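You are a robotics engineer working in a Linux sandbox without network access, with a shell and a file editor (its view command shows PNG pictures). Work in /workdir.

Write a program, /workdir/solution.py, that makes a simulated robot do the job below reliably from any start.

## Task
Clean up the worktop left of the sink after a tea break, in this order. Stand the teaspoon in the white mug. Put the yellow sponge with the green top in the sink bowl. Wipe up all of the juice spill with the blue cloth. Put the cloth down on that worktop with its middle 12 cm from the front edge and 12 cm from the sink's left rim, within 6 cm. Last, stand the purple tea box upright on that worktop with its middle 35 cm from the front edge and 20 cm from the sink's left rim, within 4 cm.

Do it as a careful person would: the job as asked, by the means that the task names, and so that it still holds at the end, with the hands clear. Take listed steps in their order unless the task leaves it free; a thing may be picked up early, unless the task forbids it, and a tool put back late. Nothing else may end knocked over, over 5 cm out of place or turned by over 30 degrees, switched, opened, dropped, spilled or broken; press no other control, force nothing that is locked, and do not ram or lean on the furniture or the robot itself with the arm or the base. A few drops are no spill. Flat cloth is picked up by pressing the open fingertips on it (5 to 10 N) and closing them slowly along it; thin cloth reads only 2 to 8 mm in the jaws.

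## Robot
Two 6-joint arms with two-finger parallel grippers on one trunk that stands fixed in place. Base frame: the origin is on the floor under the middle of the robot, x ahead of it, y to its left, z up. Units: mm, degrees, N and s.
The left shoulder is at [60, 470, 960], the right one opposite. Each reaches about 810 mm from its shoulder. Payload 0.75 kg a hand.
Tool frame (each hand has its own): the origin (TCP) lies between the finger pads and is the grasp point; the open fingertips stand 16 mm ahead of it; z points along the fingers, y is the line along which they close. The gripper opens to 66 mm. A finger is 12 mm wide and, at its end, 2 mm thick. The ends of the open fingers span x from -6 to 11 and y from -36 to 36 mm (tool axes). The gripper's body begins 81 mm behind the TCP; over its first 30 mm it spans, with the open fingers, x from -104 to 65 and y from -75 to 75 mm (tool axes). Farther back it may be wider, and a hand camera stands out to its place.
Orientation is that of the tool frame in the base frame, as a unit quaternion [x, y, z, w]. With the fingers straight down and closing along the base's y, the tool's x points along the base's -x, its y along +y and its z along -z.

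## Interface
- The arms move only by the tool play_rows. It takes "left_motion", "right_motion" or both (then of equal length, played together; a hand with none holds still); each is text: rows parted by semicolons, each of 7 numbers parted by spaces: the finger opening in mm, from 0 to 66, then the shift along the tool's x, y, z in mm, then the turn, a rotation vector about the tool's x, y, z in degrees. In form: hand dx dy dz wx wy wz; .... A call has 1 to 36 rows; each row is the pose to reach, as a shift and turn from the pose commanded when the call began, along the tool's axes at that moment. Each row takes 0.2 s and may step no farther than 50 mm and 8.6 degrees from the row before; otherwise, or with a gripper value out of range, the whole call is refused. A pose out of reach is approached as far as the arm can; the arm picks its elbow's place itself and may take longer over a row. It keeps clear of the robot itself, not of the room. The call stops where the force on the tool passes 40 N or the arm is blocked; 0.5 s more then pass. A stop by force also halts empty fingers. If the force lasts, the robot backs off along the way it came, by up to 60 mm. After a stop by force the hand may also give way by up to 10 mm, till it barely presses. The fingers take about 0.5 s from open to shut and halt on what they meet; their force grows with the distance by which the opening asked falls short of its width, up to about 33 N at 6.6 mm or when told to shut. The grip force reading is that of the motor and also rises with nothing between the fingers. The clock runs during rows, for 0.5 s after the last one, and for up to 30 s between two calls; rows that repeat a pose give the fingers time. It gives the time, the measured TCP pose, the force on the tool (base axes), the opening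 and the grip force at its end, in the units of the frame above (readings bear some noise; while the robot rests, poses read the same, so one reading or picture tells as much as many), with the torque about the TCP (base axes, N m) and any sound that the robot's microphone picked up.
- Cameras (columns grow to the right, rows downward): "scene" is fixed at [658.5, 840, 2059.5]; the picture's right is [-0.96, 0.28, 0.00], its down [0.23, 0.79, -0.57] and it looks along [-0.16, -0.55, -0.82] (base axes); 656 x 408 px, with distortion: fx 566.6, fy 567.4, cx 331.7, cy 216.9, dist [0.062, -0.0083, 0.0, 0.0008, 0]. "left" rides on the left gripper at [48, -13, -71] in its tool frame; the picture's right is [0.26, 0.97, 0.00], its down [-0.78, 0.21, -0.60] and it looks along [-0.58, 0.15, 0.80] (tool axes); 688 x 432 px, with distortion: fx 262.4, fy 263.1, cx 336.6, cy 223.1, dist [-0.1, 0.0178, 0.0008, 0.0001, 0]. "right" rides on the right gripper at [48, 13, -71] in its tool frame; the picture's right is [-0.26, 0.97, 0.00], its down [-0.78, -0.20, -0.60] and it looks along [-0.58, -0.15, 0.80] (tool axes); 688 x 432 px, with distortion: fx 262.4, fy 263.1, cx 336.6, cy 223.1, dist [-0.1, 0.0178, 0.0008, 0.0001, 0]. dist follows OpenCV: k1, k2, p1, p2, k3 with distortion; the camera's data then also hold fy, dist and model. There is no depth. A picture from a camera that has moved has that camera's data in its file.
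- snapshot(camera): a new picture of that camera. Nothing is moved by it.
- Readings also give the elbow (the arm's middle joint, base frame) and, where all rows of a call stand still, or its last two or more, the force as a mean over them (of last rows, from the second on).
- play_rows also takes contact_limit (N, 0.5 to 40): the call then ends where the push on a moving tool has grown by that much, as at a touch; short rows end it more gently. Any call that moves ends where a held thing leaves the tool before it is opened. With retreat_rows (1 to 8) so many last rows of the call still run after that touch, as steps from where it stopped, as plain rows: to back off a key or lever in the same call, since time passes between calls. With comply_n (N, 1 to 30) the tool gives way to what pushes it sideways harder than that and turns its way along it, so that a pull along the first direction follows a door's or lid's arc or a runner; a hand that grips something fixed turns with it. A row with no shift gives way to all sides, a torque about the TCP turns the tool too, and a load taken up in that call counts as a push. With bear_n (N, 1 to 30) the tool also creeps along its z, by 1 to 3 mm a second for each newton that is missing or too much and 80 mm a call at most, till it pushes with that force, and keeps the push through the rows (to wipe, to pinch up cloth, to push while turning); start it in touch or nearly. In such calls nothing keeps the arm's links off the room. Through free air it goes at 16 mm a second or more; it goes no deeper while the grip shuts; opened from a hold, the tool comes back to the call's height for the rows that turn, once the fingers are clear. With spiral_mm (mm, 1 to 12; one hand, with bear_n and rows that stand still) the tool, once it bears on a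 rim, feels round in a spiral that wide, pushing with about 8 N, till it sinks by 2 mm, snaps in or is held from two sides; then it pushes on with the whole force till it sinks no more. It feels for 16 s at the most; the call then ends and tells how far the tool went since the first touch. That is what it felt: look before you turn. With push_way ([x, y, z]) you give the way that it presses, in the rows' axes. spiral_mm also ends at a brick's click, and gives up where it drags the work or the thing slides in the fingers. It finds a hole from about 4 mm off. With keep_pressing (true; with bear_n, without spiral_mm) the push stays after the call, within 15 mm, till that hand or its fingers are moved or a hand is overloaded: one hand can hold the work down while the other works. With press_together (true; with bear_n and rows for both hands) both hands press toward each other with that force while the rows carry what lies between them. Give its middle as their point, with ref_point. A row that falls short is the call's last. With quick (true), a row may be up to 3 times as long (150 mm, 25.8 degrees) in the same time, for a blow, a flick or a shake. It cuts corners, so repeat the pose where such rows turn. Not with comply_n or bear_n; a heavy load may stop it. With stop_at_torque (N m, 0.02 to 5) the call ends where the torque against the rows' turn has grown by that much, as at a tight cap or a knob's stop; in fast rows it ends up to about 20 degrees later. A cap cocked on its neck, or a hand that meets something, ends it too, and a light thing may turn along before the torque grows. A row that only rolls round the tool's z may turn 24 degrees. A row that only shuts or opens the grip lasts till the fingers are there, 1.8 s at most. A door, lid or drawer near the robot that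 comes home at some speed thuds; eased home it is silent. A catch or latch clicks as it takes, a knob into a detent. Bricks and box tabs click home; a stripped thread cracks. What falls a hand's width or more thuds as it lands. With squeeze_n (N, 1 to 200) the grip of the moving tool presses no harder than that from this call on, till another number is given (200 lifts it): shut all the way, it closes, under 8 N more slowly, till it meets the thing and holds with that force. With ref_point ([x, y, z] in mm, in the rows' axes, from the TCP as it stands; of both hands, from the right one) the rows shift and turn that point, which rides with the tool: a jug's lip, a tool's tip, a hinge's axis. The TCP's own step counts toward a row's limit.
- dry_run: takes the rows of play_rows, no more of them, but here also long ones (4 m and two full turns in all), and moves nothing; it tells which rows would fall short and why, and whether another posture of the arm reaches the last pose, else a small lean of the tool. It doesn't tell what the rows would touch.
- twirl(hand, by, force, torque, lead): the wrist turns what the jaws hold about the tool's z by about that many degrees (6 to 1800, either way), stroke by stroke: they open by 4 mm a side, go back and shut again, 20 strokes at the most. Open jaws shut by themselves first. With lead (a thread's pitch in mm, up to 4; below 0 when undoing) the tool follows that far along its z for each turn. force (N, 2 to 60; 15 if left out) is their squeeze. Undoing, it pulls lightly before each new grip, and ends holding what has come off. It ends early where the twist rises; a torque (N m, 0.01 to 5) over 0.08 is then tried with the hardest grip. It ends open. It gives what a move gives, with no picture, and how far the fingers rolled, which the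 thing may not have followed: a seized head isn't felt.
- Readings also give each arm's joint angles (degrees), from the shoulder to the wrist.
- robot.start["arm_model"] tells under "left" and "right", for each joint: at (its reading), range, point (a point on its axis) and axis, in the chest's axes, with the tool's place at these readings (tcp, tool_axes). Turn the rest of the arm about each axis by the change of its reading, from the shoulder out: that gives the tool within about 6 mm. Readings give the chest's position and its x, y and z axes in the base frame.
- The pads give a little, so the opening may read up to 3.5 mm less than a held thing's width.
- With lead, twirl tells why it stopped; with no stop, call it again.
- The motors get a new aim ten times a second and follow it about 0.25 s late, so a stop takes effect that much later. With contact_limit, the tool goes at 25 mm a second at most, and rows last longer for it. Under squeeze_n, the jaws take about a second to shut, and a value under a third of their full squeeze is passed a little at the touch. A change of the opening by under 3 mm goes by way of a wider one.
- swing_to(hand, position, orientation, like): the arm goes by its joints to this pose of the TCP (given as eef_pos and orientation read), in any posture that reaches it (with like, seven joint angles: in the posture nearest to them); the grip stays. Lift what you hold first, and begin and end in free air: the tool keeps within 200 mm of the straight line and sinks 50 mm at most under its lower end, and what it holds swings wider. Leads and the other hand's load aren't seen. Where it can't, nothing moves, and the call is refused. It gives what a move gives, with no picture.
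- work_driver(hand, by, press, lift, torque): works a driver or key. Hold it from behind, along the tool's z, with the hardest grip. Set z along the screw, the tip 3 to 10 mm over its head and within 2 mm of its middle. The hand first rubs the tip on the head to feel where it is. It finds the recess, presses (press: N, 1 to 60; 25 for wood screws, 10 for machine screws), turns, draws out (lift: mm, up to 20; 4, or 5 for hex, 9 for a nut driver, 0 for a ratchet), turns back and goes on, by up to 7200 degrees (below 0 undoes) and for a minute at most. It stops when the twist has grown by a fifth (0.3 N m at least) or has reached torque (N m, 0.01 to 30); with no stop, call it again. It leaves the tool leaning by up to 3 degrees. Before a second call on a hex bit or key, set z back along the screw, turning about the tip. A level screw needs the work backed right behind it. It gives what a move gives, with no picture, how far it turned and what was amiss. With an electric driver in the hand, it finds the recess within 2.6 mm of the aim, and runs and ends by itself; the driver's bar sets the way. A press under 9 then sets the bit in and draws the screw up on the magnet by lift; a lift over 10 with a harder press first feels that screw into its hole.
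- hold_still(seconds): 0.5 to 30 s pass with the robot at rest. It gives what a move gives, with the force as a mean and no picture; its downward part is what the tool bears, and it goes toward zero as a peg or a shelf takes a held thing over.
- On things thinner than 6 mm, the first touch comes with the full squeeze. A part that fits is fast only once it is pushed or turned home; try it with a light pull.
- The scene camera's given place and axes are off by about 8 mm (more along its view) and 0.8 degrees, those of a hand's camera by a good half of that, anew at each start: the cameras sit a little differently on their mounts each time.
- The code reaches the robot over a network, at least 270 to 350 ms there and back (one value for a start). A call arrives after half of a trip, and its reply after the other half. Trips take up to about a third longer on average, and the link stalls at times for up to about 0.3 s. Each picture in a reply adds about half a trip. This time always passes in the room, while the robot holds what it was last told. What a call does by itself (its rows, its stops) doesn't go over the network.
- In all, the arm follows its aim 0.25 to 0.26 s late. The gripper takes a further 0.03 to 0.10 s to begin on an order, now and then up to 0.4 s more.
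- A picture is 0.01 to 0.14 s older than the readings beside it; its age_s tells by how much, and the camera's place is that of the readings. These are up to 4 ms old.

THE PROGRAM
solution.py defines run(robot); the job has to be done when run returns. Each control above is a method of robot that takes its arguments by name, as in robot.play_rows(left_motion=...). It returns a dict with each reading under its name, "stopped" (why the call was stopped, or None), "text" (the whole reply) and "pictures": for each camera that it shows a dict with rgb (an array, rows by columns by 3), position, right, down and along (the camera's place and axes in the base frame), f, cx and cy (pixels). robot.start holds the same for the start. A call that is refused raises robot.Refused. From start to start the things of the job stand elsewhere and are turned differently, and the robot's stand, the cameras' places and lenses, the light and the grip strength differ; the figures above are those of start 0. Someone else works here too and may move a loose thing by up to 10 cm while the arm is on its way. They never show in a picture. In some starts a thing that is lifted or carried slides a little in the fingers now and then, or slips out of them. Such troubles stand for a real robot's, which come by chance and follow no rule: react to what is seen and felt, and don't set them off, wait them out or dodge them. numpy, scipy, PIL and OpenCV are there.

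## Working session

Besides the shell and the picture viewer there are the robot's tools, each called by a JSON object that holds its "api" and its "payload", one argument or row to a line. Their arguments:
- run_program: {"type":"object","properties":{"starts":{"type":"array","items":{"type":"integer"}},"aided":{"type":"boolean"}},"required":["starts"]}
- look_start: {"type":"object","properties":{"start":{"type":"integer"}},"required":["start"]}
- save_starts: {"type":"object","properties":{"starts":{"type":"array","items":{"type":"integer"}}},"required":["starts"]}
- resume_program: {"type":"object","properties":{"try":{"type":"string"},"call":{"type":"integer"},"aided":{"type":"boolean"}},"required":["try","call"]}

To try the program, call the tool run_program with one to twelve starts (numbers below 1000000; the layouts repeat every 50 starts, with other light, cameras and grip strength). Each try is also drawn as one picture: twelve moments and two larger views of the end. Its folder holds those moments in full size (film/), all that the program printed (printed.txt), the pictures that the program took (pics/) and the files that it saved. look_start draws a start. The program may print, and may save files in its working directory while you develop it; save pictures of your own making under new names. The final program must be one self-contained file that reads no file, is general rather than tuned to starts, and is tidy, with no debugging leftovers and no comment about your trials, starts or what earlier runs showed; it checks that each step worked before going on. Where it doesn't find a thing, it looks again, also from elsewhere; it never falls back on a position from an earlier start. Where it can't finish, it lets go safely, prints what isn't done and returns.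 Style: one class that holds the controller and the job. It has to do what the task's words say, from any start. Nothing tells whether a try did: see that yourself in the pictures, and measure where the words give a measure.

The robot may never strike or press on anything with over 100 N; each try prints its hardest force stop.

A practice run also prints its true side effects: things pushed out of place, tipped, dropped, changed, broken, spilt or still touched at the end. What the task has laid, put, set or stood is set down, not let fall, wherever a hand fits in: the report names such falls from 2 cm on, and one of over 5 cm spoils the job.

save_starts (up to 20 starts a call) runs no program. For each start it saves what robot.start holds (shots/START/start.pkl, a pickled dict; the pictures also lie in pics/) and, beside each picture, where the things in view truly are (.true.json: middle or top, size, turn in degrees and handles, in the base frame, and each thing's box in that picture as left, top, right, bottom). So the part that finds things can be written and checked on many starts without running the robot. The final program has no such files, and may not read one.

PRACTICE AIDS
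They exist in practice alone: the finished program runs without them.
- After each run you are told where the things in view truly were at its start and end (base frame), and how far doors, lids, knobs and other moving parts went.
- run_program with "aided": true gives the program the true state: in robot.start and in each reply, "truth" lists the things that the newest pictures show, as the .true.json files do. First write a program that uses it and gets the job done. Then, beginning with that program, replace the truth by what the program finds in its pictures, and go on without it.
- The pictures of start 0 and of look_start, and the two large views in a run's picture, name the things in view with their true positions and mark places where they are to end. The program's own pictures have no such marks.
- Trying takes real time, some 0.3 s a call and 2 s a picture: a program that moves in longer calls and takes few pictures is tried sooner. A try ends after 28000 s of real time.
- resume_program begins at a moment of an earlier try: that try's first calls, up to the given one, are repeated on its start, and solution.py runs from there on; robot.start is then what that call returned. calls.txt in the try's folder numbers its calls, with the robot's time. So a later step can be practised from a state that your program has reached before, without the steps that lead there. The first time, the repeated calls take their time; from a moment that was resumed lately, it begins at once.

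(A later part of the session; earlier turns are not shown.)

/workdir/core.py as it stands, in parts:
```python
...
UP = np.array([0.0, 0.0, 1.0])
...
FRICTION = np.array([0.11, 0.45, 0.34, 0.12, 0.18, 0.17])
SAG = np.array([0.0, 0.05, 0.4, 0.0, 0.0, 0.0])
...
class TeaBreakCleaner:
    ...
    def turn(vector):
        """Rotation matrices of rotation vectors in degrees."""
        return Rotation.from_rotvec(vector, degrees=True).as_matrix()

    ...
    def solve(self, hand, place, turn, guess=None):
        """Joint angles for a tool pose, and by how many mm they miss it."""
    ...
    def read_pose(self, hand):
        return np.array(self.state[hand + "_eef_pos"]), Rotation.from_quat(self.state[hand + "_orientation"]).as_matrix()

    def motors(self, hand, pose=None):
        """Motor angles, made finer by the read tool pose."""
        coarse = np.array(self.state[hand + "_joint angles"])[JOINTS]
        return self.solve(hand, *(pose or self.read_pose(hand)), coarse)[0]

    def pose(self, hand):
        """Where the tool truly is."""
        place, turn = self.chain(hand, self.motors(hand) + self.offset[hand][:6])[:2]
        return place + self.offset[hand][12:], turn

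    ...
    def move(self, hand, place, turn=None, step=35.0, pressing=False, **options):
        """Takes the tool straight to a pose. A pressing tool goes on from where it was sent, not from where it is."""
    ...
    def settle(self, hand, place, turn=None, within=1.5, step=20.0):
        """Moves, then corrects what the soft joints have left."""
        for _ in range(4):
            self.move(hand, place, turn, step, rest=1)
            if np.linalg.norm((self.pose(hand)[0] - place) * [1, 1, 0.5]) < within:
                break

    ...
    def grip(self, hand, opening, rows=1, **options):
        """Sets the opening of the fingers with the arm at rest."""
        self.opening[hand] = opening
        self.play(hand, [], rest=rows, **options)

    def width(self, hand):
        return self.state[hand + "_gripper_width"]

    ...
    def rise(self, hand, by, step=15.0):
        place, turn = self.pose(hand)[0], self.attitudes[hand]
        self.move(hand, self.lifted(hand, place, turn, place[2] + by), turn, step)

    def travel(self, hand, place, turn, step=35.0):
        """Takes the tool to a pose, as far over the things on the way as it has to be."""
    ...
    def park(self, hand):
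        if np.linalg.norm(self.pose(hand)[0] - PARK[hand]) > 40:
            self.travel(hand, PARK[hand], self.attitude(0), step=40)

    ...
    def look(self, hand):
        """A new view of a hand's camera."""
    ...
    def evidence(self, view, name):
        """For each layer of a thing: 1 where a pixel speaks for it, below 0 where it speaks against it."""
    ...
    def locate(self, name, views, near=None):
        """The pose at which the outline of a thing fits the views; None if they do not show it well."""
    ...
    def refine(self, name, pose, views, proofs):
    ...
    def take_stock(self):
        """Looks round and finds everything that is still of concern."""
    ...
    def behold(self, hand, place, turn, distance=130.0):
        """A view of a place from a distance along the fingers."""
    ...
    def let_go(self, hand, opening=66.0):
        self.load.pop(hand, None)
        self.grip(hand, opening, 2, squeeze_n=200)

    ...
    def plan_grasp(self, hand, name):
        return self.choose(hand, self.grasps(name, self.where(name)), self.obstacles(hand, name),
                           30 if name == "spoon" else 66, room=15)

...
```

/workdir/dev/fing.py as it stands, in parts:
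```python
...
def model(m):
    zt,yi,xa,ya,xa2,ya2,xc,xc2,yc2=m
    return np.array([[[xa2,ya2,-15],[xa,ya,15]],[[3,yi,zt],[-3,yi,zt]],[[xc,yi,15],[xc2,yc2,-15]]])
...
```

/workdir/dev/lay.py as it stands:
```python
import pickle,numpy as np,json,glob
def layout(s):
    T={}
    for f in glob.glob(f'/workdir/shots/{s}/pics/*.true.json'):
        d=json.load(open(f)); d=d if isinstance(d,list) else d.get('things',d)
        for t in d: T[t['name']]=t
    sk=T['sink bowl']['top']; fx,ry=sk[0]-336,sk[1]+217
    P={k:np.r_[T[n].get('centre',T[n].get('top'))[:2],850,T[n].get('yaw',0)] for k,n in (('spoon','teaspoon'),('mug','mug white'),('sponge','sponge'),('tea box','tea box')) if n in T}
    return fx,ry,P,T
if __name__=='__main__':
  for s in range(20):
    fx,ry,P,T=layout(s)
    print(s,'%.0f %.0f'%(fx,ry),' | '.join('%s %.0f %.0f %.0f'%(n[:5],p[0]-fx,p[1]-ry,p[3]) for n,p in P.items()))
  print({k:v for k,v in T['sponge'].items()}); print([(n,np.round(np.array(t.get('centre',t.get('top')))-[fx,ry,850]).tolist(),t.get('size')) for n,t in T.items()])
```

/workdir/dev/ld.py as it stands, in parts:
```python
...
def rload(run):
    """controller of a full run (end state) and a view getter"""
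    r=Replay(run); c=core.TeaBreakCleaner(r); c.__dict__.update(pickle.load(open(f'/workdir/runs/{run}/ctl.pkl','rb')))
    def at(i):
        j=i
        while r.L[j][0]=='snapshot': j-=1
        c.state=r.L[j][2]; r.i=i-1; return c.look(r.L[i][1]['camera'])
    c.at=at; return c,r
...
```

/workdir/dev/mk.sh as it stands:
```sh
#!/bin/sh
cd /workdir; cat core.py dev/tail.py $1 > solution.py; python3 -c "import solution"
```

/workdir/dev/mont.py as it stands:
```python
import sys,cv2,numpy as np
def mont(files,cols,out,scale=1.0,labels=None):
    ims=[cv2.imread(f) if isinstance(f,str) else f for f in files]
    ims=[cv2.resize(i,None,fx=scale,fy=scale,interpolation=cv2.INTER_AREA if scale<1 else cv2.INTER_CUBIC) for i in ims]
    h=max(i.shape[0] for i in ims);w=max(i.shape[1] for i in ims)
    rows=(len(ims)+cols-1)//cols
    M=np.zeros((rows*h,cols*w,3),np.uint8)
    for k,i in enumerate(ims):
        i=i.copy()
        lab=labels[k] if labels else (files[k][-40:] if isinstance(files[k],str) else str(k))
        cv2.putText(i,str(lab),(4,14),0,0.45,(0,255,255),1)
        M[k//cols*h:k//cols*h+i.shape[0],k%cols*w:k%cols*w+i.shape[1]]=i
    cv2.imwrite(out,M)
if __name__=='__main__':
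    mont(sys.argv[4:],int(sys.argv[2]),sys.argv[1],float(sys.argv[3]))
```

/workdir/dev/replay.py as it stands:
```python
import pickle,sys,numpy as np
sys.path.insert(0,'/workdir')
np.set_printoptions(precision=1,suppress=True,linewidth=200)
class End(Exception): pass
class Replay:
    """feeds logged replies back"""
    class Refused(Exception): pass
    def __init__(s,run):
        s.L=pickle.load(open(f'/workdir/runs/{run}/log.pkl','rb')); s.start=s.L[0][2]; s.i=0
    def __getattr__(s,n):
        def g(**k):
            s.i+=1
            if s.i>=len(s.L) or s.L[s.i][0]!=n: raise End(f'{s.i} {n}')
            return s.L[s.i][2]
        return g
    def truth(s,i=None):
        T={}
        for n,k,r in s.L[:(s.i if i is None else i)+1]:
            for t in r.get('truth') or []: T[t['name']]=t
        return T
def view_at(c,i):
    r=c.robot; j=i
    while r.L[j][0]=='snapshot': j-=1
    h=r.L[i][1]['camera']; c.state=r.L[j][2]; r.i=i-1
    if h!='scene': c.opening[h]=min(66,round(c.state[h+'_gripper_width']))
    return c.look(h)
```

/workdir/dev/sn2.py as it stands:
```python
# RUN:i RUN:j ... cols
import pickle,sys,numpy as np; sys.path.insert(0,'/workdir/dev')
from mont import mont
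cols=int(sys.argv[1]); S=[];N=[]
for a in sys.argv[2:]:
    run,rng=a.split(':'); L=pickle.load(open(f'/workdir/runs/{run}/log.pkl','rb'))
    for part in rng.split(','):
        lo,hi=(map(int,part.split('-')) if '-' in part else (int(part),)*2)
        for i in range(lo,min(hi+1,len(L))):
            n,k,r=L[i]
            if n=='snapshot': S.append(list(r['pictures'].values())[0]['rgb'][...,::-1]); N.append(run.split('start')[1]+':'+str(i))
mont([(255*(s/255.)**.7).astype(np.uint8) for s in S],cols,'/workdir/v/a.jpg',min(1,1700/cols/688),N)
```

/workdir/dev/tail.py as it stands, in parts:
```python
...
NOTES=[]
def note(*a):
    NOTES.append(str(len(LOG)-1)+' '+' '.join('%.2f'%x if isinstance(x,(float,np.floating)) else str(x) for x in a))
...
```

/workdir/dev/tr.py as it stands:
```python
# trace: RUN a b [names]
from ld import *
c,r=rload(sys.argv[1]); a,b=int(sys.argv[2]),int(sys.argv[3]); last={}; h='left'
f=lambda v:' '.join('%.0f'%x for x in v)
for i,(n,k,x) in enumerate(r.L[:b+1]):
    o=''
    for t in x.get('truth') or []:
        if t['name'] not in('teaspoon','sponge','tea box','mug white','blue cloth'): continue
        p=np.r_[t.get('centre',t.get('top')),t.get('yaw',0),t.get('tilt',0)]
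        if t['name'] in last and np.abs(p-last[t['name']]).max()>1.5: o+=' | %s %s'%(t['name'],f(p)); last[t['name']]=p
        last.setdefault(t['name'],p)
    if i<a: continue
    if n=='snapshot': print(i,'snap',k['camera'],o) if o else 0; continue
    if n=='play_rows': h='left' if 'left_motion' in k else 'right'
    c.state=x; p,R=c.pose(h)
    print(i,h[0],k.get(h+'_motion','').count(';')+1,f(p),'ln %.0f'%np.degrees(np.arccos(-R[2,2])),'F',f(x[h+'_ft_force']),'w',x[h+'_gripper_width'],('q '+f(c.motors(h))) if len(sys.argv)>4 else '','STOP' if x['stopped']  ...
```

```bash
cd /workdir && cat > dev/e_sponge.py <<'E'

def experiment(c,r):
    c.take_stock(); c.park('left'); h='right'
    def sp():
        t=r.truth['sponge']; return np.r_[t['centre'],t['top_z']]
    home=c.places['sponge'].copy()
    V=[(66,200,0,10),(55,200,0,10),(55,200,2,10),(55,200,-2,10),(0,3,0,10),(55,200,0,5),(0,3,0,5),(55,200,3.5,10),(55,200,-3.5,10),(52,200,0,10),(0,8,0,5),(0,8,0,10),(0,8,2,10),(0,8,-2,10)]
    for shut,sq,off,tip in V:
        try:
            _,turn,(place,_)=c.plan_grasp(h,'sponge')
            p=c.locate('sponge',[c.behold(h,c.places['sponge'][:3]+15*UP,turn,115)],c.places['sponge'])
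            if p is None: note('lost'); break
            c.places['sponge']=p
            _,turn,(place,_)=c.plan_grasp(h,'sponge')
            c.travel(h,place+36*UP,turn,25); c.settle(h,place+30*UP)
            v=c.look(h); q=c.refine('sponge',p,[v],[c.evidence(v,'sponge')])
            place=place+(q-p)[:3]+off*turn[:,1]; c.settle(h,place+30*UP); place=place+(tip-10)*UP
            s0=sp(); c.move(h,place,step=8,rest=1); e=(c.pose(h)[0]-place)@turn; s1=sp()-s0; c.look(h)
            c.grip(h,shut,6,squeeze_n=sq); w=c.width(h); f=c.state[h+'_grip_force']
            c.rise(h,40,10); s2=sp()-s0; w2=c.width(h); c.look(h)
            c.move(h,place+2*UP,step=8,rest=1); c.let_go(h); c.rise(h,50,10); s3=sp()-s0; c.look(h)
            note('V',(shut,sq,off,tip),'err',e,'down',s1,'w',w,f,w2,'up',s2,'after',s3)
            for k in range(4):
                if sp()[2]<872 or sp()[3]-sp()[2]>28 and sp()[2]<886: break
                if k==0: c.move(h,place+12*UP,step=8); c.move(h,place+12*UP+60*turn[:,0]*[1,1,0],step=10)
                if k==1: c.move(h,place+12*UP,step=8); c.grip(h,56,2); c.grip(h,66,2)
                if k==2: c.move(h,place+15*UP,step=8); c.move(h,place+15*UP,c.turn(40*UP)@turn); c.move(h,place+15*UP,turn)
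                if k==3: c.grip(h,30,2); c.move(h,place+15*UP,step=8); c.grip(h,66,2)
                c.move(h,place+52*UP,step=10,rest=1); c.look(h); note('unhook',k,sp()-s0)
            if sp()[2]>872: note('stuck or on side'); break
        except Mishap as e: note('mishap',e)
    print('\n'.join(n for n in NOTES if 'head' not in n))
E
sh dev/mk.sh dev/e_sponge.py
```

```text
(no output)
```

{"api": "run_program", "payload": {
  "starts": [5,10],
  "aided": true
}}

```text
start 5: the program ran to its end; ended at 346 s after 203 calls; force stops 0; side effects: sponge is still touched; blue cloth was laid on the spill, not wiped over it; picture: runs/015_start5/film.png
truly, at the start (base frame, mm): teaspoon middle [498.0, 224.0, 857.0], turned 158.0 degrees; sponge middle [352.0, -32.0, 866.0]; sink bowl top [625.0, -317.0, 712.0], turned -90.0 degrees; blue cloth middle [344.0, -203.0, 856.0], its own corners [[295.0, -90.0, 851.0], [297.0, -108.0, 860.0], [311.0, -93.0, 857.0], [309.0, -98.0, 855.0]], 27% lying open; left worktop top [638.0, 530.0, 850.0], turned -90.0 degrees; tea box middle [332.0, 153.0, 889.0], turned 111.0 degrees; mug middle [429.0, 351.0, 897.0], turned 88.0 degrees
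truly, at the end (base frame, mm): teaspoon middle [498.0, 224.0, 857.0], turned 158.0 degrees; mug white top [428.0, 333.0, 857.0], turned 88.0 degrees; sponge middle [202.0, 105.0, 62.0]; sink bowl top [625.0, -317.0, 712.0], turned -90.0 degrees; blue cloth middle [344.0, -202.0, 856.0], its own corners [[296.0, -89.0, 851.0], [298.0, -107.0, 860.0], [312.0, -92.0, 857.0], [310.0, -97.0, 855.0]], 27% lying open; left worktop top [638.0, 530.0, 850.0], turned -90.0 degrees; tea box middle [332.0, 153.0, 889.0], turned 111.0 degrees; mug middle [429.0, 351.0, 897.0], turned 88.0 degrees
51 V (66, 200, 0, 10) err [ 0.5 -0.   0.7] down [0. 0. 0. 0.] w 65.70 0.00 65.80 up [0. 0. 0. 0.] after [0. 0. 0. 0.]
62 t 113.10 ['stopped in row 2 (right hand): the held thing left the tool; the commanded pose is now the measured one']
62 mishap the right arm was stopped: stopped in row 2 (right hand): the held thing left the tool; the commanded pose is now the measured one
79 V (55, 200, 2, 10) err [-0.6  1.2 -3.8] down [  0.   2. -24. -24.] w 55.20 3.00 55.20 up [ 0.  0. 11. 12.] after [1. 4. 2. 4.]
83 unhook 0 [  2.   4. -25. -25.]
93 t 163.80 ['stopped in row 2 (right hand): the held thing left the tool; the commanded pose is now the measured one']
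93 mishap the right arm was stopped: stopped in row 2 (right hand): the held thing left the tool; the commanded pose is now the measured one
108 V (0, 3, 0, 10) err [ 5.1 -3.2 -5.5] down [  1.   4. -18. -21.] w 55.40 2.80 55.40 up [ 0.  3. 13. 12.] after [ 6. -1. 19. -5.]
112 unhook 0 [ 7. -1. 15. -9.]
117 unhook 1 [  6.   0.  12. -13.]
122 unhook 2 [  9.  -2. -20. -42.]
138 V (55, 200, 0, 5) err [ 4.  -0.6 -8.4] down [-1.  2.  0.  0.] w 54.50 4.50 54.00 up [-2.  3. 34. 35.] after [ 0.  1. -1. -2.]
153 V (0, 3, 0, 5) err [ 5.2  0.3 -7.7] down [0. 0. 0. 1.] w 57.10 3.00 57.10 up [ 0.  0. 29. 31.] after [-2.  0.  0.  0.]
169 V (55, 200, 3.5, 10) err [ 2.  -0.  -3.5] down [ 0.  1. -1.  0.] w 55.50 2.50 55.50 up [-2.  1. 37. 38.] after [-1.  6. -1.  0.]
180 t 308.30 ['stopped in row 2 (right hand): the held thing left the tool; the commanded pose is now the measured one']
180 mishap the right arm was stopped: stopped in row 2 (right hand): the held thing left the tool; the commanded pose is now the measured one
195 V (52, 200, 0, 10) err [-1.5  0.2 -3.5] down [  0.   3. -24. -27.] w 52.10 4.80 52.00 up [ 1.  3. 13. 11.] after [ -2.  -2. -10.  -5.]
196 t 337.80 ['heard: thud']
197 mishap the sponge has left its place
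199 mishap the sponge has left its place
201 mishap the sponge has left its place
203 mishap the sponge has left its place

start 10: the program ran to its end; ended at 197 s after 106 calls; force stops 0; side effects: sponge is still touched; blue cloth was laid on the spill, not wiped over it; picture: runs/015_start10/film.png
truly, at the start (base frame, mm): teaspoon middle [539.0, 257.0, 857.0], turned -17.0 degrees; sponge middle [338.0, 34.0, 866.0]; sink bowl top [625.0, -267.0, 712.0], turned -90.0 degrees; blue cloth middle [344.0, -153.0, 856.0], its own corners [[295.0, -40.0, 851.0], [297.0, -58.0, 860.0], [311.0, -43.0, 857.0], [309.0, -48.0, 855.0]], 27% lying open; left worktop top [638.0, 580.0, 850.0], turned -90.0 degrees; tea box middle [337.0, 220.0, 889.0], turned -90.0 degrees; mug middle [432.0, 409.0, 897.0], turned 124.0 degrees
truly, at the end (base frame, mm): teaspoon middle [539.0, 257.0, 857.0], turned -17.0 degrees; sponge middle [282.0, -37.0, 874.0]; sink bowl top [625.0, -267.0, 712.0], turned -90.0 degrees; blue cloth middle [344.0, -153.0, 856.0], its own corners [[295.0, -40.0, 851.0], [298.0, -59.0, 856.0], [311.0, -43.0, 857.0], [309.0, -48.0, 854.0]], 27% lying open; left worktop top [638.0, 580.0, 850.0], turned -90.0 degrees; tea box middle [337.0, 220.0, 889.0], turned -90.0 degrees; mug middle [432.0, 409.0, 897.0], turned 124.0 degrees
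truly, parts that move: tap spout turns from 0 (shut) to 100 (open) degrees: 0 at the start, 0 to 0 on the way, 0 at the end
53 V (66, 200, 0, 10) err [ 1.9 -0.1  1.8] down [0. 0. 0. 0.] w 66.00 0.10 66.00 up [ 4. -4. 10. 20.] after [2. 1. 0. 0.]
68 t 122.40 ['stopped in row 2 (right hand): the held thing left the tool; the commanded pose is now the measured one']
68 mishap the right arm was stopped: stopped in row 2 (right hand): the held thing left the tool; the commanded pose is now the measured one
77 t 140.70 ['stopped in row 2 (right hand): the held thing left the tool; the commanded pose is now the measured one']
77 mishap the right arm was stopped: stopped in row 2 (right hand): the held thing left the tool; the commanded pose is now the measured one
80 t 146.20 ['stopped in row 4 (right hand): the held thing left the tool; the commanded pose is now the measured one']
80 mishap the right arm was stopped: stopped in row 4 (right hand): the held thing left the tool; the commanded pose is now the measured one
86 t 159.40 ['stopped in row 2 (right hand): the held thing left the tool; the commanded pose is now the measured one']
86 mishap the right arm was stopped: stopped in row 2 (right hand): the held thing left the tool; the commanded pose is now the measured one
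102 V (55, 200, 0, 5) err [ 1.1 -1.5 -0.9] down [ -1.   2. -32. -34.] w 56.20 6.40 52.30 up [-2.  2.  4.  2.] after [-11.   1.  10.  16.]
106 unhook 0 [  1.   2. -23. -26.]
106 stuck or on side
```

```bash
cd /workdir/dev && python3 tr.py 015_start5 56 66; echo; python3 tr.py 015_start5 87 96; echo;  python3 tr.py 015_start5 174 183; echo; python3 tr.py 015_start10 44 53; python3 tr.py 015_start10 62 72; python3 sn2.py 4 015_start5:57-65,88-96,175-183 015_start10:44-53,62-71
```

```text
56 r 3 354 -33 905 ln 0 F -11 -19 -1 w 65.8   
58 r 3 351 -33 902 ln 0 F 15 21 -0 w 65.8    | sponge 351 -30 866 0 0
59 r 3 352 -32 906 ln 0 F 1 0 -9 w 65.8   
60 r 6 351 -32 880 ln 1 F 2 2 6 w 65.8   
62 r 6 351 -32 879 ln 0 F -2 -4 0 w 58.7  STOP 
63 r 7 336 -36 975 ln 1 F 4 3 1 w 56.7    | sponge 334 -33 961 0 0
65 r 17 317 -31 916 ln 1 F 1 3 6 w 55.2    | sponge 317 -29 903 0 0
66 r 2 316 -32 905 ln 0 F 1 -1 5 w 55.2    | sponge 316 -30 892 0 0

87 r 2 314 -26 906 ln 0 F 2 2 6 w 65.8   
89 r 3 312 -29 902 ln 0 F 10 20 -1 w 65.8   
90 r 3 313 -28 906 ln 0 F 4 9 -5 w 65.8   
91 r 6 314 -28 879 ln 0 F 1 3 4 w 65.8   
93 r 6 314 -29 877 ln 0 F -1 -3 -0 w 55.7  STOP 
94 r 7 313 -45 977 ln 1 F 6 11 -1 w 53.7    | sponge 312 -43 964 0 0
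96 r 19 293 -62 909 ln 35 F 0 2 6 w 55.4    | sponge 296 -59 898 0 0

174 r 2 302 -63 907 ln 11 F 1 3 7 w 65.8   
176 r 3 298 -65 903 ln 11 F 7 14 -3 w 65.8   
177 r 2 297 -66 906 ln 11 F 8 17 -4 w 65.8    | sponge 298 -63 868 0 0
178 r 6 298 -64 880 ln 11 F 1 3 6 w 65.8   
180 r 6 299 -65 879 ln 11 F -4 -10 7 w 57.2  STOP 
181 r 7 266 -59 972 ln 11 F -0 -2 -8 w 53.5    | sponge 265 -57 959 0 0
183 r 17 265 -61 913 ln 0 F -1 -1 4 w 53.9    | sponge 265 -60 901 0 0

44 r 2 337 36 905 ln 0 F 16 30 1 w 66.0   
45 r 6 336 36 874 ln 0 F 6 10 4 w 66.0   
47 r 6 336 36 874 ln 0 F 4 7 2 w 66.0   
48 r 6 337 37 917 ln 0 F 4 8 -5 w 66.0    | sponge 342 30 876 0 0
50 r 8 338 38 885 ln 1 F 2 2 6 w 66.0    | sponge 340 35 866 0 0
51 r 2 338 38 884 ln 1 F 2 1 6 w 66.0   
52 r 6 338 39 934 ln 0 F -14 -22 -3 w 66.0   
62 r 2 339 39 898 ln 0 F 18 31 2 w 66.0   
63 r 3 340 40 910 ln 0 F -1 -3 -7 w 66.0   
64 r 3 340 38 902 ln 0 F 17 29 2 w 66.0   
65 r 3 340 40 910 ln 1 F 17 28 3 w 66.0   
66 r 8 337 37 872 ln 1 F 4 10 4 w 66.0   
68 r 6 337 36 872 ln 1 F 3 6 1 w 57.6  STOP 
69 r 9 318 24 978 ln 1 F 0 -1 -7 w 47.0    | sponge 321 23 974 0 0
71 r 17 307 24 907 ln 0 F 5 10 4 w 53.6    | sponge 308 24 902 0 0
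72 r 3 304 29 911 ln 0 F 4 5 5 w 52.6    | sponge 305 28 906 0 0
```

View /workdir/v/a.jpg

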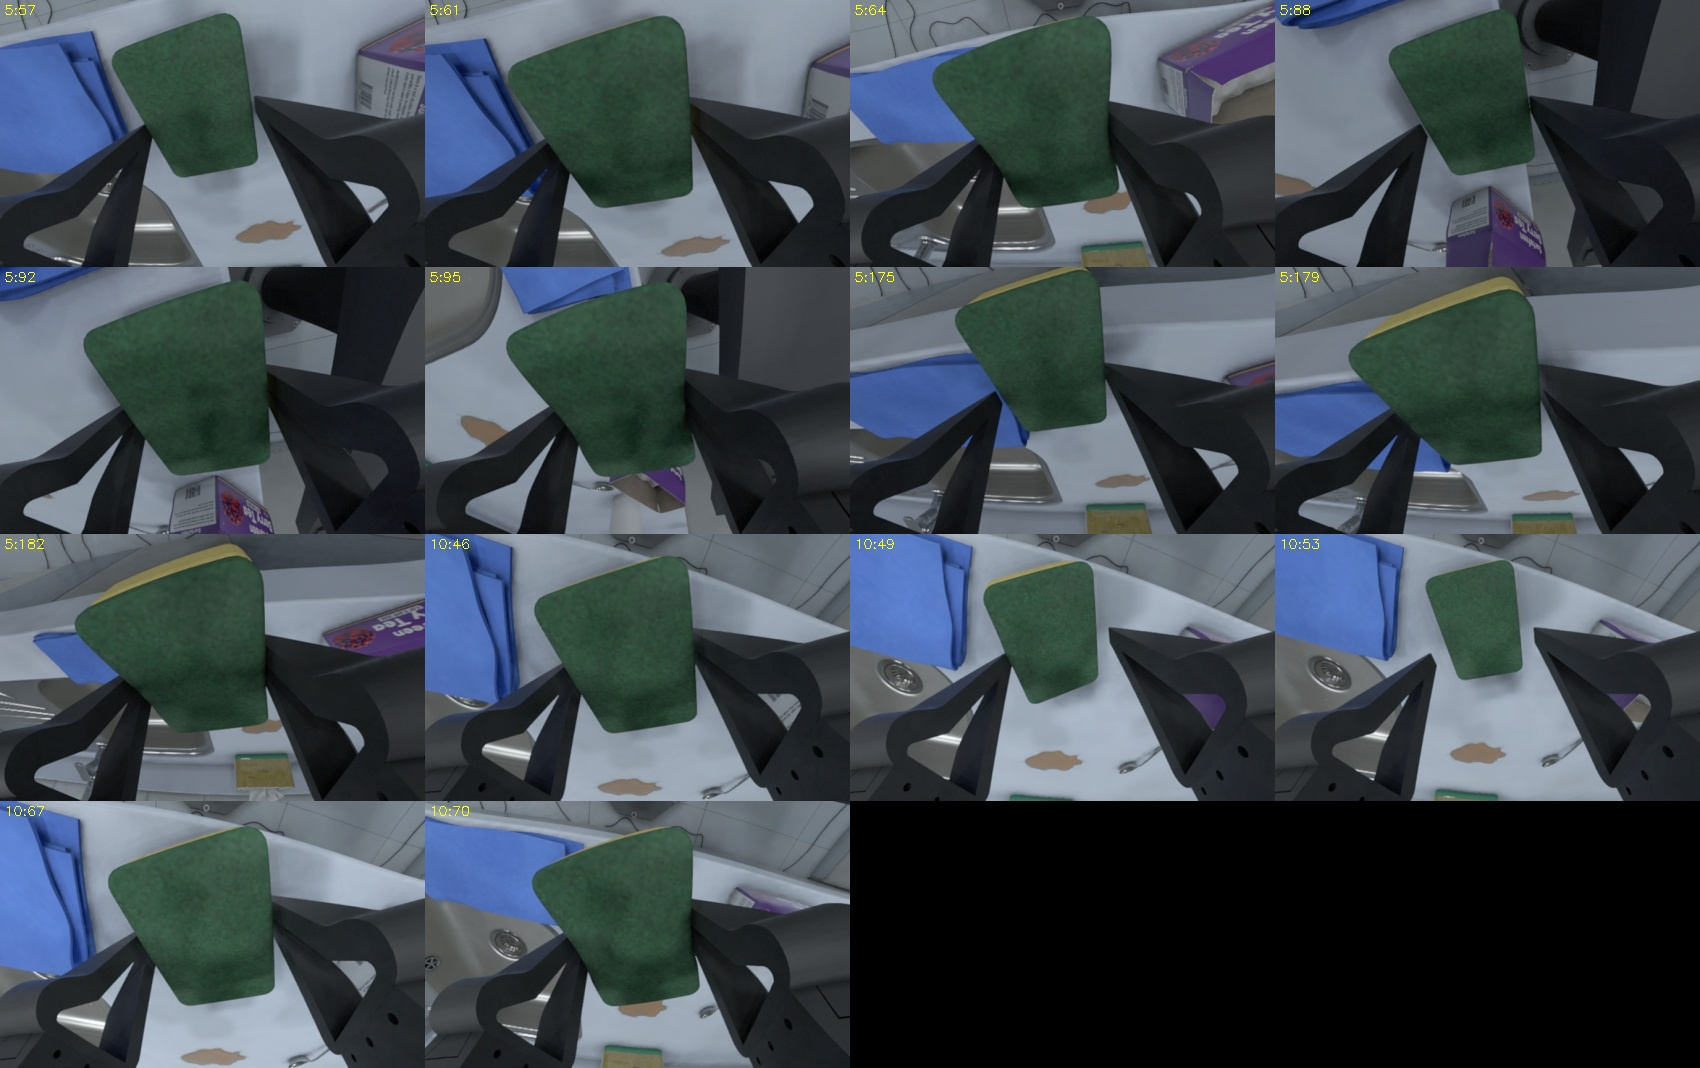

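```bash
cd /workdir/dev
python3 - <<'E'
from ld import *
for s in range(1,7):
    c,r=rload(f'014_start{s}'); last=None; o=[]
    for i,(n,k,x) in enumerate(r.L):
        if n!='play_rows' or 'left_motion' not in k: continue
        c.state=x; q=c.motors('left'); p,R=c.pose('left'); ln=np.degrees(np.arccos(-R[2,2]))
        if ln>33 and (last is None or np.abs(q-last).max()>18): o.append('%d[%.0f %.0f %.0f ln%.0f q %s]'%(i,*p,ln,' '.join('%.0f'%v for v in q[1:]))); last=q
    print(s,' '.join(o[:9]))
E
```

```text
1 45[580 380 1065 ln59 q 3 104 2 15 -24] 46[605 416 1091 ln70 q 4 105 5 3 -3] 51[607 415 978 ln69 q 14 115 0 -17 1] 88[307 -67 970 ln40 q 24 82 2 35 -1] 90[343 -144 905 ln45 q 44 63 10 30 -12] 101[558 27 928 ln47 q 39 68 -13 27 18] 103[644 145 878 ln48 q 44 70 21 21 -24] 105[542 42 877 ln48 q 39 79 -23 17 29] 107[663 132 877 ln48 q 49 61 16 25 -19]
2 93[695 360 1085 ln81 q 21 89 -2 -13 5] 102[653 368 990 ln81 q 23 107 -2 -33 5] 131[349 -71 967 ln40 q 29 76 -2 33 4] 133[383 -150 907 ln45 q 50 52 5 32 -6] 144[601 25 925 ln47 q 48 54 -13 30 19] 146[686 146 879 ln48 q 51 56 12 24 -14] 148[588 38 877 ln48 q 46 66 -20 19 27] 149[622 9 876 ln48 q 58 43 -11 30 17] 150[705 134 878 ln48 q 58 43 9 29 -10]
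3 97[604 305 1087 ln72 q 7 102 20 -3 -16] 103[605 304 979 ln72 q 17 112 3 -23 1] 199[344 -67 976 ln40 q 27 77 4 33 -1] 201[387 -141 905 ln45 q 48 55 11 30 -10] 212[626 49 928 ln47 q 52 45 -22 39 37] 214[657 139 877 ln48 q 47 65 -21 21 32] 217[645 41 878 ln47 q 61 36 -22 39 36] 218[676 133 877 ln48 q 51 56 -17 25 28] 220[533 230 1011 ln47 q 9 101 -19 23 29]
4 47[536 300 1078 ln67 q -4 114 21 1 -37] 48[541 317 1081 ln73 q -4 118 -1 -10 -3] 54[544 314 976 ln73 q 9 126 -2 -29 -3] 59[502 332 1059 ln73 q -10 129 -4 -14 -1] 85[306 -117 966 ln39 q 34 67 -2 38 -2] 87[341 -190 907 ln45 q 55 42 5 37 -12] 98[546 -14 931 ln47 q 43 61 -14 28 14] 100[641 104 877 ln47 q 47 64 14 21 -23] 102[529 -0 878 ln47 q 42 73 -21 17 21]
5 46[449 323 1095 ln72 q -22 132 -1 -1 -0] 51[450 323 978 ln72 q -6 145 -0 -28 -1] 56[408 336 1062 ln71 q -28 143 -1 -4 -0] 83[305 -121 972 ln40 q 34 67 -1 42 0] 85[341 -202 905 ln45 q 59 34 6 45 -11] 96[555 -22 919 ln47 q 47 55 -10 34 13] 98[647 87 878 ln48 q 50 58 14 27 -19] 100[544 -5 878 ln48 q 45 69 -18 21 21] 101[573 -38 877 ln48 q 56 47 -12 32 14]
6 108[507 414 1091 ln59 q -13 118 -6 19 4] 113[509 413 979 ln58 q -3 131 -2 -5 -0] 118[470 422 1071 ln58 q -19 127 -10 16 8] 143[309 -69 960 ln39 q 26 83 -3 34 1] 185[341 -151 906 ln45 q 45 62 4 30 -9] 196[560 22 927 ln48 q 40 68 -18 27 20] 198[650 139 880 ln48 q 45 69 16 21 -23] 200[549 38 879 ln48 q 40 78 -26 17 28] 202[669 125 880 ln48 q 50 59 11 25 -17]
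```

```bash
cd /workdir/dev && cat > inhand.py <<'E'
# in-hand drift of held things: RUN...
from ld import *
for run in sys.argv[1:]:
    c,r=rload(run); o=[]; last={}
    for i,(n,k,x) in enumerate(r.L):
        if n!='play_rows': continue
        h='left' if 'left_motion' in k else 'right'; c.state=x; p,R=c.pose(h); w=x[h+'_gripper_width']
        for t in x.get('truth') or []:
            nm=t['name']
            if nm not in('teaspoon','sponge','tea box'): continue
            d=(np.array(t['centre'])-p)@R
            held=np.linalg.norm(d)<70 and x[h+'_grip_force']>1.5 and {'teaspoon':w<10,'sponge':20<w<60,'tea box':40<w<63}[nm]
            if held and (nm not in last or np.abs(d-last[nm]).max()>2.5): o.append('%d %s %s w%.1f'%(i,nm[:5] if nm not in last else '',d.round().astype(int),w)); last[nm]=d
            if not held and nm in last and (h=='right')==(nm=='sponge'): del last[nm]; o.append('%d end;'%i)
    print(run,' '.join(o))
E
python3 inhand.py 013_start0 014_start{1,2,3,4,5,6}; python3 tr.py 014_start3 45 50;  python3 tr.py 014_start6 286 294; cat ../runs/014_start3/printed.txt | cut -c1-200; python3 sn2.py 4 014_start3:98-112 014_start5:47-58
```

```text
013_start0 44 teasp [48 -5  5] w7.8 47  [49 -1 11] w7.8 55 end; 72 spong [-4 -6  6] w49.7 82 end;
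014_start1 42 teasp [44 -1 13] w7.4 45  [46  1 11] w7.4 54 end; 73 spong [ 3 -2 -6] w27.3 83 end; 135 tea b [28  1 22] w60.2 142 end;
014_start2 43 teasp [52  2 21] w0.0 44 end; 90 teasp [45  4  3] w7.3 93  [43  2  9] w7.4 101 end; 116 spong [-3 -5 14] w49.3 124  [-2 -6 10] w48.1 126 end; 192 tea b [24  6 26] w60.2 194  [20  3 28] w60.2 204 end; 257 tea b [23  3 26] w59.9 259  [26  3 29] w59.9 261  [23  3 27] w59.9 269 end;
014_start3 45 teasp [43  7 12] w7.3 48 end; 94 teasp [41  3  9] w7.9 97  [47 -4 18] w7.9 106 end; 246 tea b [33 -7 21] w59.9 248  [25 -2 29] w60.0 258 end; 304 tea b [19  0 27] w60.1 306  [20 -3 27] w60.1
014_start4 44 teasp [48  2  8] w7.2 47  [40 -2 12] w7.2 57 end; 73 spong [ 2 -3  8] w47.2 74  [ 3 -3 12] w42.1 80 end; 132 tea b [15  3 28] w60.2 134  [13 -1 28] w60.2 141 end;
014_start5 43 teasp [55  5 10] w7.6 46  [52  5  3] w7.6 54 end; 68 spong [ 3  3 12] w51.5 71  [ 0  4 13] w48.5 76  [ 0  4 11] w48.5 78 end; 130 tea b [34 -2 16] w60.3 131  [43 -2 32] w59.9 132  [46  4 37] w59.9 134  [49  4 33] w59.9 135  [47  4 30] w60.1 136  [42  4 22] w60.1 137 end;
014_start6 58 teasp [36  4 24] w2.2 59  [36  6 32] w0.0 60 end; 105 teasp [37  4 20] w7.1 108  [49  3 15] w7.0 116 end; 129 spong [3 3 6] w50.3 132  [-3  6 13] w48.9 137  [-3  7 10] w48.9 138 end; 289 tea b [31 -3 22] w60.1 291 end;
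45 l 2 471 136 869 ln 0 F 5 -3 7 w 7.3    | teaspoon 486 178 857 81 3
46 l 5 471 137 899 ln 1 F 0 -0 -8 w 7.3    | teaspoon 485 178 887 80 3
48 l 23 478 147 986 ln 4 F -17 13 -5 w 0.1  STOP  | teaspoon 487 156 857 121 13
49 l 2 477 146 986 ln 4 F -4 5 1 w 65.9   
50 l 4 477 145 1012 ln 4 F -14 11 -5 w 65.9   
286 l 3 330 199 956 ln 35 F -9 7 -1 w 65.7   
288 l 7 330 199 925 ln 35 F 0 1 7 w 65.7   
289 l 5 329 198 925 ln 35 F 0 2 6 w 60.1    | tea box 324 210 889 -77 0
290 l 5 328 199 956 ln 35 F 1 -2 -13 w 60.1    | tea box 322 212 920 -78 1
291 l 19 330 198 962 ln 35 F 2 -1 5 w 48.1  STOP  | tea box 323 207 889 -76 0
292 l 4 328 200 990 ln 35 F 2 -1 -10 w 18.3   
293 r 2 266 -421 1131 ln 0 F -0 1 -0 w 65.6   
294 r 2 269 -420 1128 ln 1 F -9 -5 -11 w 65.6   
stand the teaspoon in the mug: the left arm was stopped: stopped in row 7 (left hand): the held thing left the tool; the commanded pose is now the measured one
put the sponge in the sink: the right arm was stopped: stopped in row 3 (right hand): the force on the tool passed its limit at 40 N (the readings are from after the stop); the commanded pose is now t
while clearing the hands: the right arm was stopped: stopped in row 4 (right hand): the force on the tool passed its limit at 40 N (the readings are from after the stop); the commanded pose is now the
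put the sponge in the sink: the right arm was stopped: stopped in row 3 (right hand): the force on the tool passed its limit at 40 N (the readings are from after the stop); the commanded pose is now t
stand the tea box at its place: the left arm was stopped: stopped in row 5 (left hand): the force on the tool passed its limit at 40 N (the readings are from after the stop); the commanded pose is now
stand the tea box at its place: the left arm was stopped: stopped in row 5 (left hand): the force on the tool passed its limit at 40 N (the readings are from after the stop); the commanded pose is now
while clearing the hands: the left arm was stopped: stopped in row 4 (left hand): the force on the tool passed its limit at 40 N (the readings are from after the stop); the commanded pose is now the m
CRASH y", line 254, in play
    raise Mishap(f"the {hand} arm was stopped: {self.state['stopped']}")
<run_path>.Mishap: the left arm was stopped: stopped in row 4 (left hand): the force on the tool passed its limit at 40 N (the readings are from after the stop); the commanded pose is now the measured
```

View /workdir/v/a.jpg

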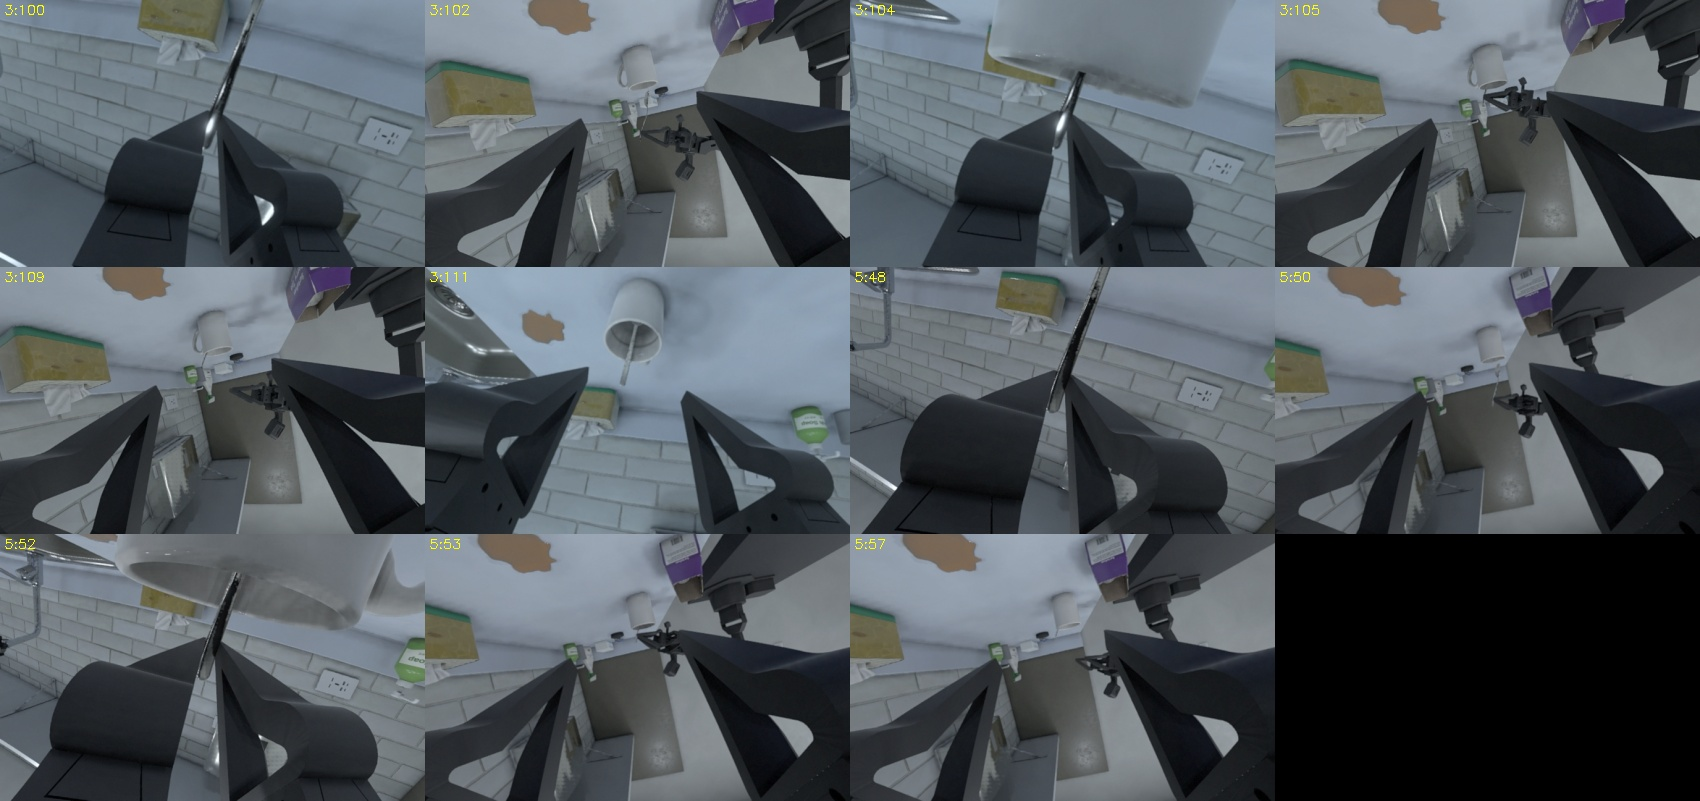

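```bash
cd /workdir/dev && python3 tr.py 014_start5 126 139; python3 tr.py 014_start6 240 246;  python3 tr.py 014_start3 244 250; python3 sn2.py 4 014_start5:124-140 014_start6:239-243,284-288 014_start3:240-251
```

```text
126 l 3 339 144 957 ln 35 F -9 10 -1 w 65.6   
128 l 2 339 136 959 ln 35 F -8 10 -1 w 65.6   
129 l 7 339 135 924 ln 35 F 1 -3 7 w 65.6   
130 l 5 340 136 922 ln 35 F -4 1 2 w 60.3   
131 l 5 339 136 953 ln 34 F 1 -0 -12 w 59.9    | tea box 330 152 902 112 0
132 l 19 636 93 963 ln 36 F 28 -17 4 w 59.9    | tea box 625 105 906 148 6
134 l 5 637 92 945 ln 36 F 2 0 10 w 59.9    | tea box 623 106 889 147 0
135 l 2 638 91 941 ln 36 F 21 -12 15 w 60.1   
136 l 4 639 91 932 ln 37 F 6 -4 13 w 60.1   
137 l 2 636 92 915 ln 35 F 4 -2 5 w 65.5   
138 l 7 636 90 984 ln 36 F 4 -2 3 w 65.5   
139 l 6 551 148 1001 ln 38 F 1 -2 -7 w 65.5   
240 l 9 327 207 958 ln 35 F 1 1 7 w 65.7   
241 l 3 328 206 959 ln 35 F -10 7 -3 w 65.7   
243 l 2 328 204 959 ln 35 F -6 7 1 w 65.7   
244 l 7 332 199 948 ln 38 F -1 3 2 w 65.7  STOP  | tea box 322 210 889 -78 0
245 l 2 332 199 949 ln 38 F -1 1 1 w 65.8   
246 l 6 333 199 1016 ln 37 F 3 -1 -9 w 65.7   
244 l 2 365 245 958 ln 35 F 12 -15 -1 w 66.2   
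245 l 7 365 244 926 ln 35 F 0 -1 6 w 66.2   
246 l 5 365 245 925 ln 35 F 7 -11 13 w 59.9   
247 l 5 365 245 955 ln 35 F 2 -2 -11 w 60.0    | tea box 371 229 919 -93 1
248 l 29 665 142 968 ln 35 F -17 10 -2 w 60.0    | tea box 661 142 930 152 0
250 l 5 666 143 935 ln 34 F -26 13 -6 w 60.0  STOP  | tea box 662 142 898 152 1
```

View /workdir/v/a.jpg

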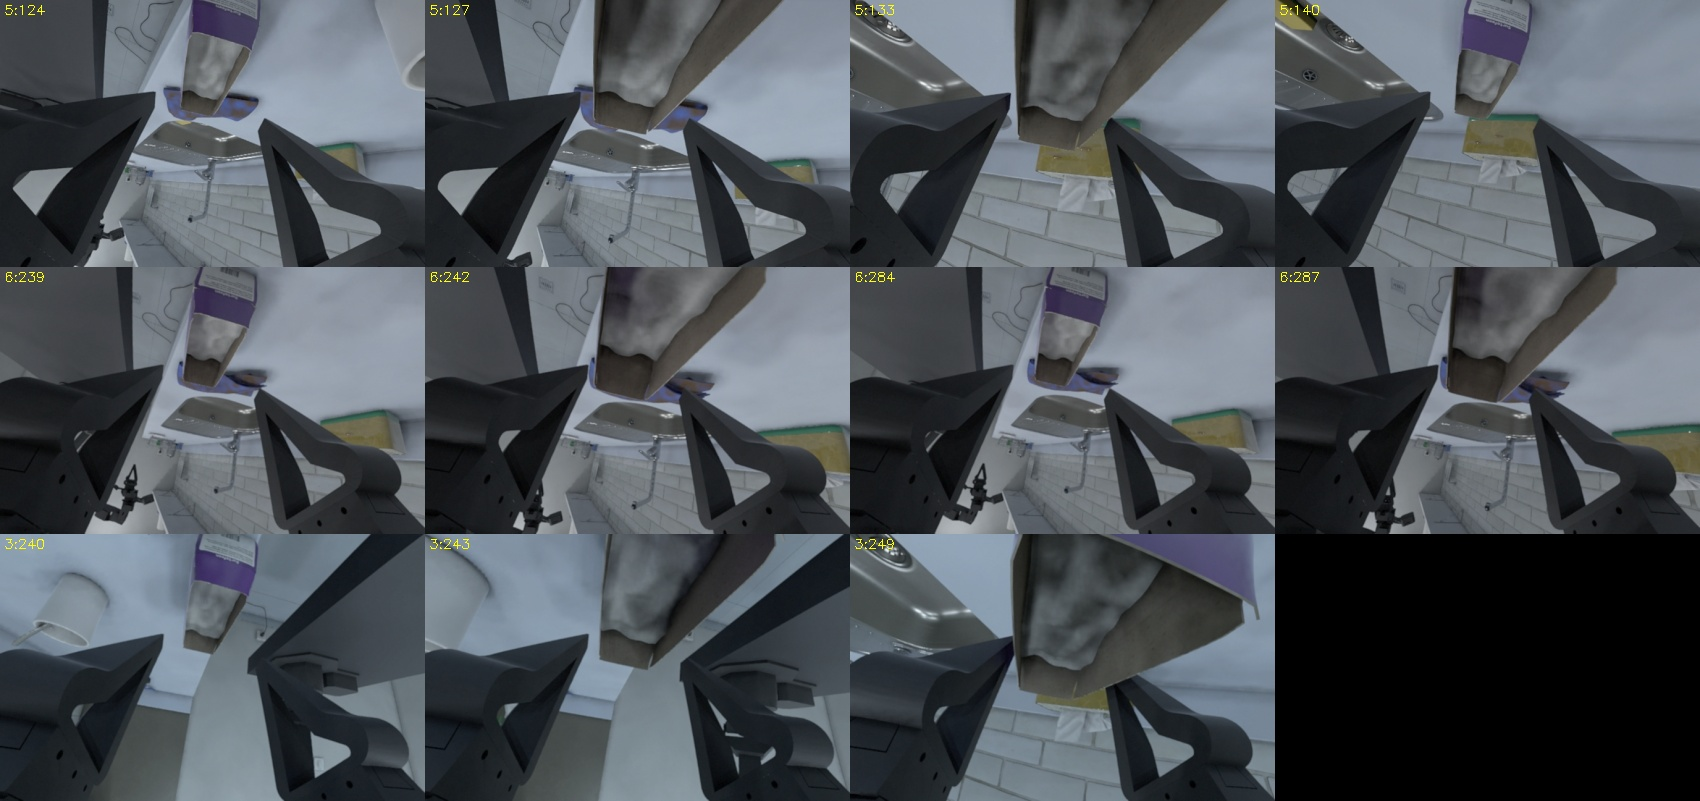

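```bash
cd /workdir/dev
cat > fric.py <<'E'
from ld import *
np.set_printoptions(precision=2)
for run in sys.argv[1:]:
  c,r=rload(run)
  for h in core.HANDS:
    c.state=r.L[0][2]; P,R=c.read_pose(h); q0=c.motors(h); D=[]
    for i,(n,k,x) in enumerate(r.L):
        if n!='play_rows' or h+'_motion' not in k: continue
        if x['stopped']: break
        rows=np.array([[float(v) for v in s.split()] for s in k[h+'_motion'].split(';')])
        c.state=x; q=c.motors(h); C=[c.solve(h,P+R@w[1:4],R@c.turn(w[4:]),q)[0] for w in np.r_[np.zeros((1,7)),rows][-4:]]
        P,R=P+R@rows[-1,1:4],R@c.turn(rows[-1,4:]); p=c.read_pose(h)[0]
        d=C[-1]-C[0]; ok=(np.abs(q-q0)>0.15)&(np.sign(d)==np.sign(q-q0))
        if p[2]>895: D.append((C[-1]-q,np.sign(d)*ok,np.linalg.norm((p-c.model[h]['point'][0])[:2]),np.abs(q-q0)))
        q0=q
    E=np.array([d[0] for d in D]); W=np.array([d[1] for d in D]); r_=np.array([d[2] for d in D]); M=np.array([d[3] for d in D]); o=''
    for j in range(6):
        f=core.FRICTION[j]+(j==1)*core.SHOULDER_FRICTION_PER_MM*r_; g_=core.SAG[j]+(j==1)*core.SHOULDER_SAG_PER_MM*r_
        m=W[:,j]!=0; small=M[:,j]<1.5; A=np.c_[W[:,j]*f*~small,W[:,j]*f*small,np.ones(len(E)),(r_-450)/200][m]; b=(E[:,j]+g_)[m]
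        s=np.linalg.lstsq(A,b,rcond=None)[0]; o+=' | %.2f %.2f %5.2f sd %.2f'%(s[0],s[1],s[3],np.std(A@s-b))
        if j==2: break
    print(run[4:],h[0],len(D),o)
E
python3 fric.py 014_start{1,2,3,4,5,6} 015_start{5,10} 013_start0
```

```text
start1 l 49  | -0.26 1.39 -0.34 sd 0.20 | 1.16 1.19  0.00 sd 0.21 | 0.91 1.24  0.07 sd 0.22
start1 r 26  | 0.38 1.68 -0.43 sd 0.14 | 1.26 1.11 -0.43 sd 0.32 | 1.06 1.47  0.63 sd 0.75
start2 l 54  | 0.27 0.91 -0.28 sd 0.23 | 1.09 1.07 -0.07 sd 0.23 | 1.23 0.58  0.15 sd 0.35
start2 r 47  | -0.20 0.62 -0.61 sd 0.21 | 1.03 1.18 -0.08 sd 0.25 | 1.53 0.99  0.50 sd 0.48
start3 l 12  | 0.84 0.67 -0.46 sd 0.22 | 1.18 1.28  0.07 sd 0.19 | 1.20 0.59  0.26 sd 0.30
start3 r 22  | 0.12 0.00 -0.50 sd 0.18 | 0.98 1.56  0.10 sd 0.21 | 1.39 1.26  0.27 sd 0.31
start4 l 53  | 6.61 0.53  0.81 sd 2.74 | 2.03 0.39  2.22 sd 4.63 | 2.37 -5.26 -9.86 sd 3.93
start4 r 23  | 0.38 0.69 -0.55 sd 0.25 | 1.15 1.21 -0.14 sd 0.30 | 0.57 0.18  0.05 sd 0.62
start5 l 46  | 0.71 -0.14 -0.38 sd 0.25 | 1.11 1.04 -0.28 sd 0.34 | 1.13 1.31  0.55 sd 0.73
start5 r 21  | 0.90 1.84 -0.52 sd 0.14 | 1.17 1.43 -0.10 sd 0.17 | 1.03 0.70  0.25 sd 0.25
start6 l 18  | -0.16 2.82 -0.43 sd 0.28 | 1.21 1.20 -0.40 sd 0.39 | 0.43 0.66  0.68 sd 0.56
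start6 r 55  | 1.18 0.49 -0.22 sd 0.43 | 1.06 0.72  0.13 sd 0.60 | 1.77 1.97 -0.23 sd 0.54
start5 l 11  | 0.73 2.47 -0.55 sd 0.21 | 1.20 -0.00 -0.28 sd 0.13 | 1.37 0.00  0.37 sd 0.25
start5 r 20  | 0.67 1.45 -0.53 sd 0.17 | 1.13 1.27 -0.27 sd 0.13 | 1.04 0.20  0.35 sd 0.22
start10 l 11  | 1.76 0.90 -0.15 sd 0.14 | 1.09 -0.00 -0.27 sd 0.28 | 1.82 0.00  0.57 sd 0.42
start10 r 27  | 1.14 2.87 -0.62 sd 0.23 | 1.29 1.15 -0.92 sd 0.51 | 0.20 -1.04  1.14 sd 0.92
start0 l 32  | 0.98 0.65 -0.36 sd 0.15 | 1.12 1.08 -0.07 sd 0.27 | 1.33 1.09  0.09 sd 0.36
start0 r 23  | 0.85 2.28 -0.59 sd 0.21 | 1.08 0.99 -0.14 sd 0.13 | 0.57 0.24  0.22 sd 0.28
```

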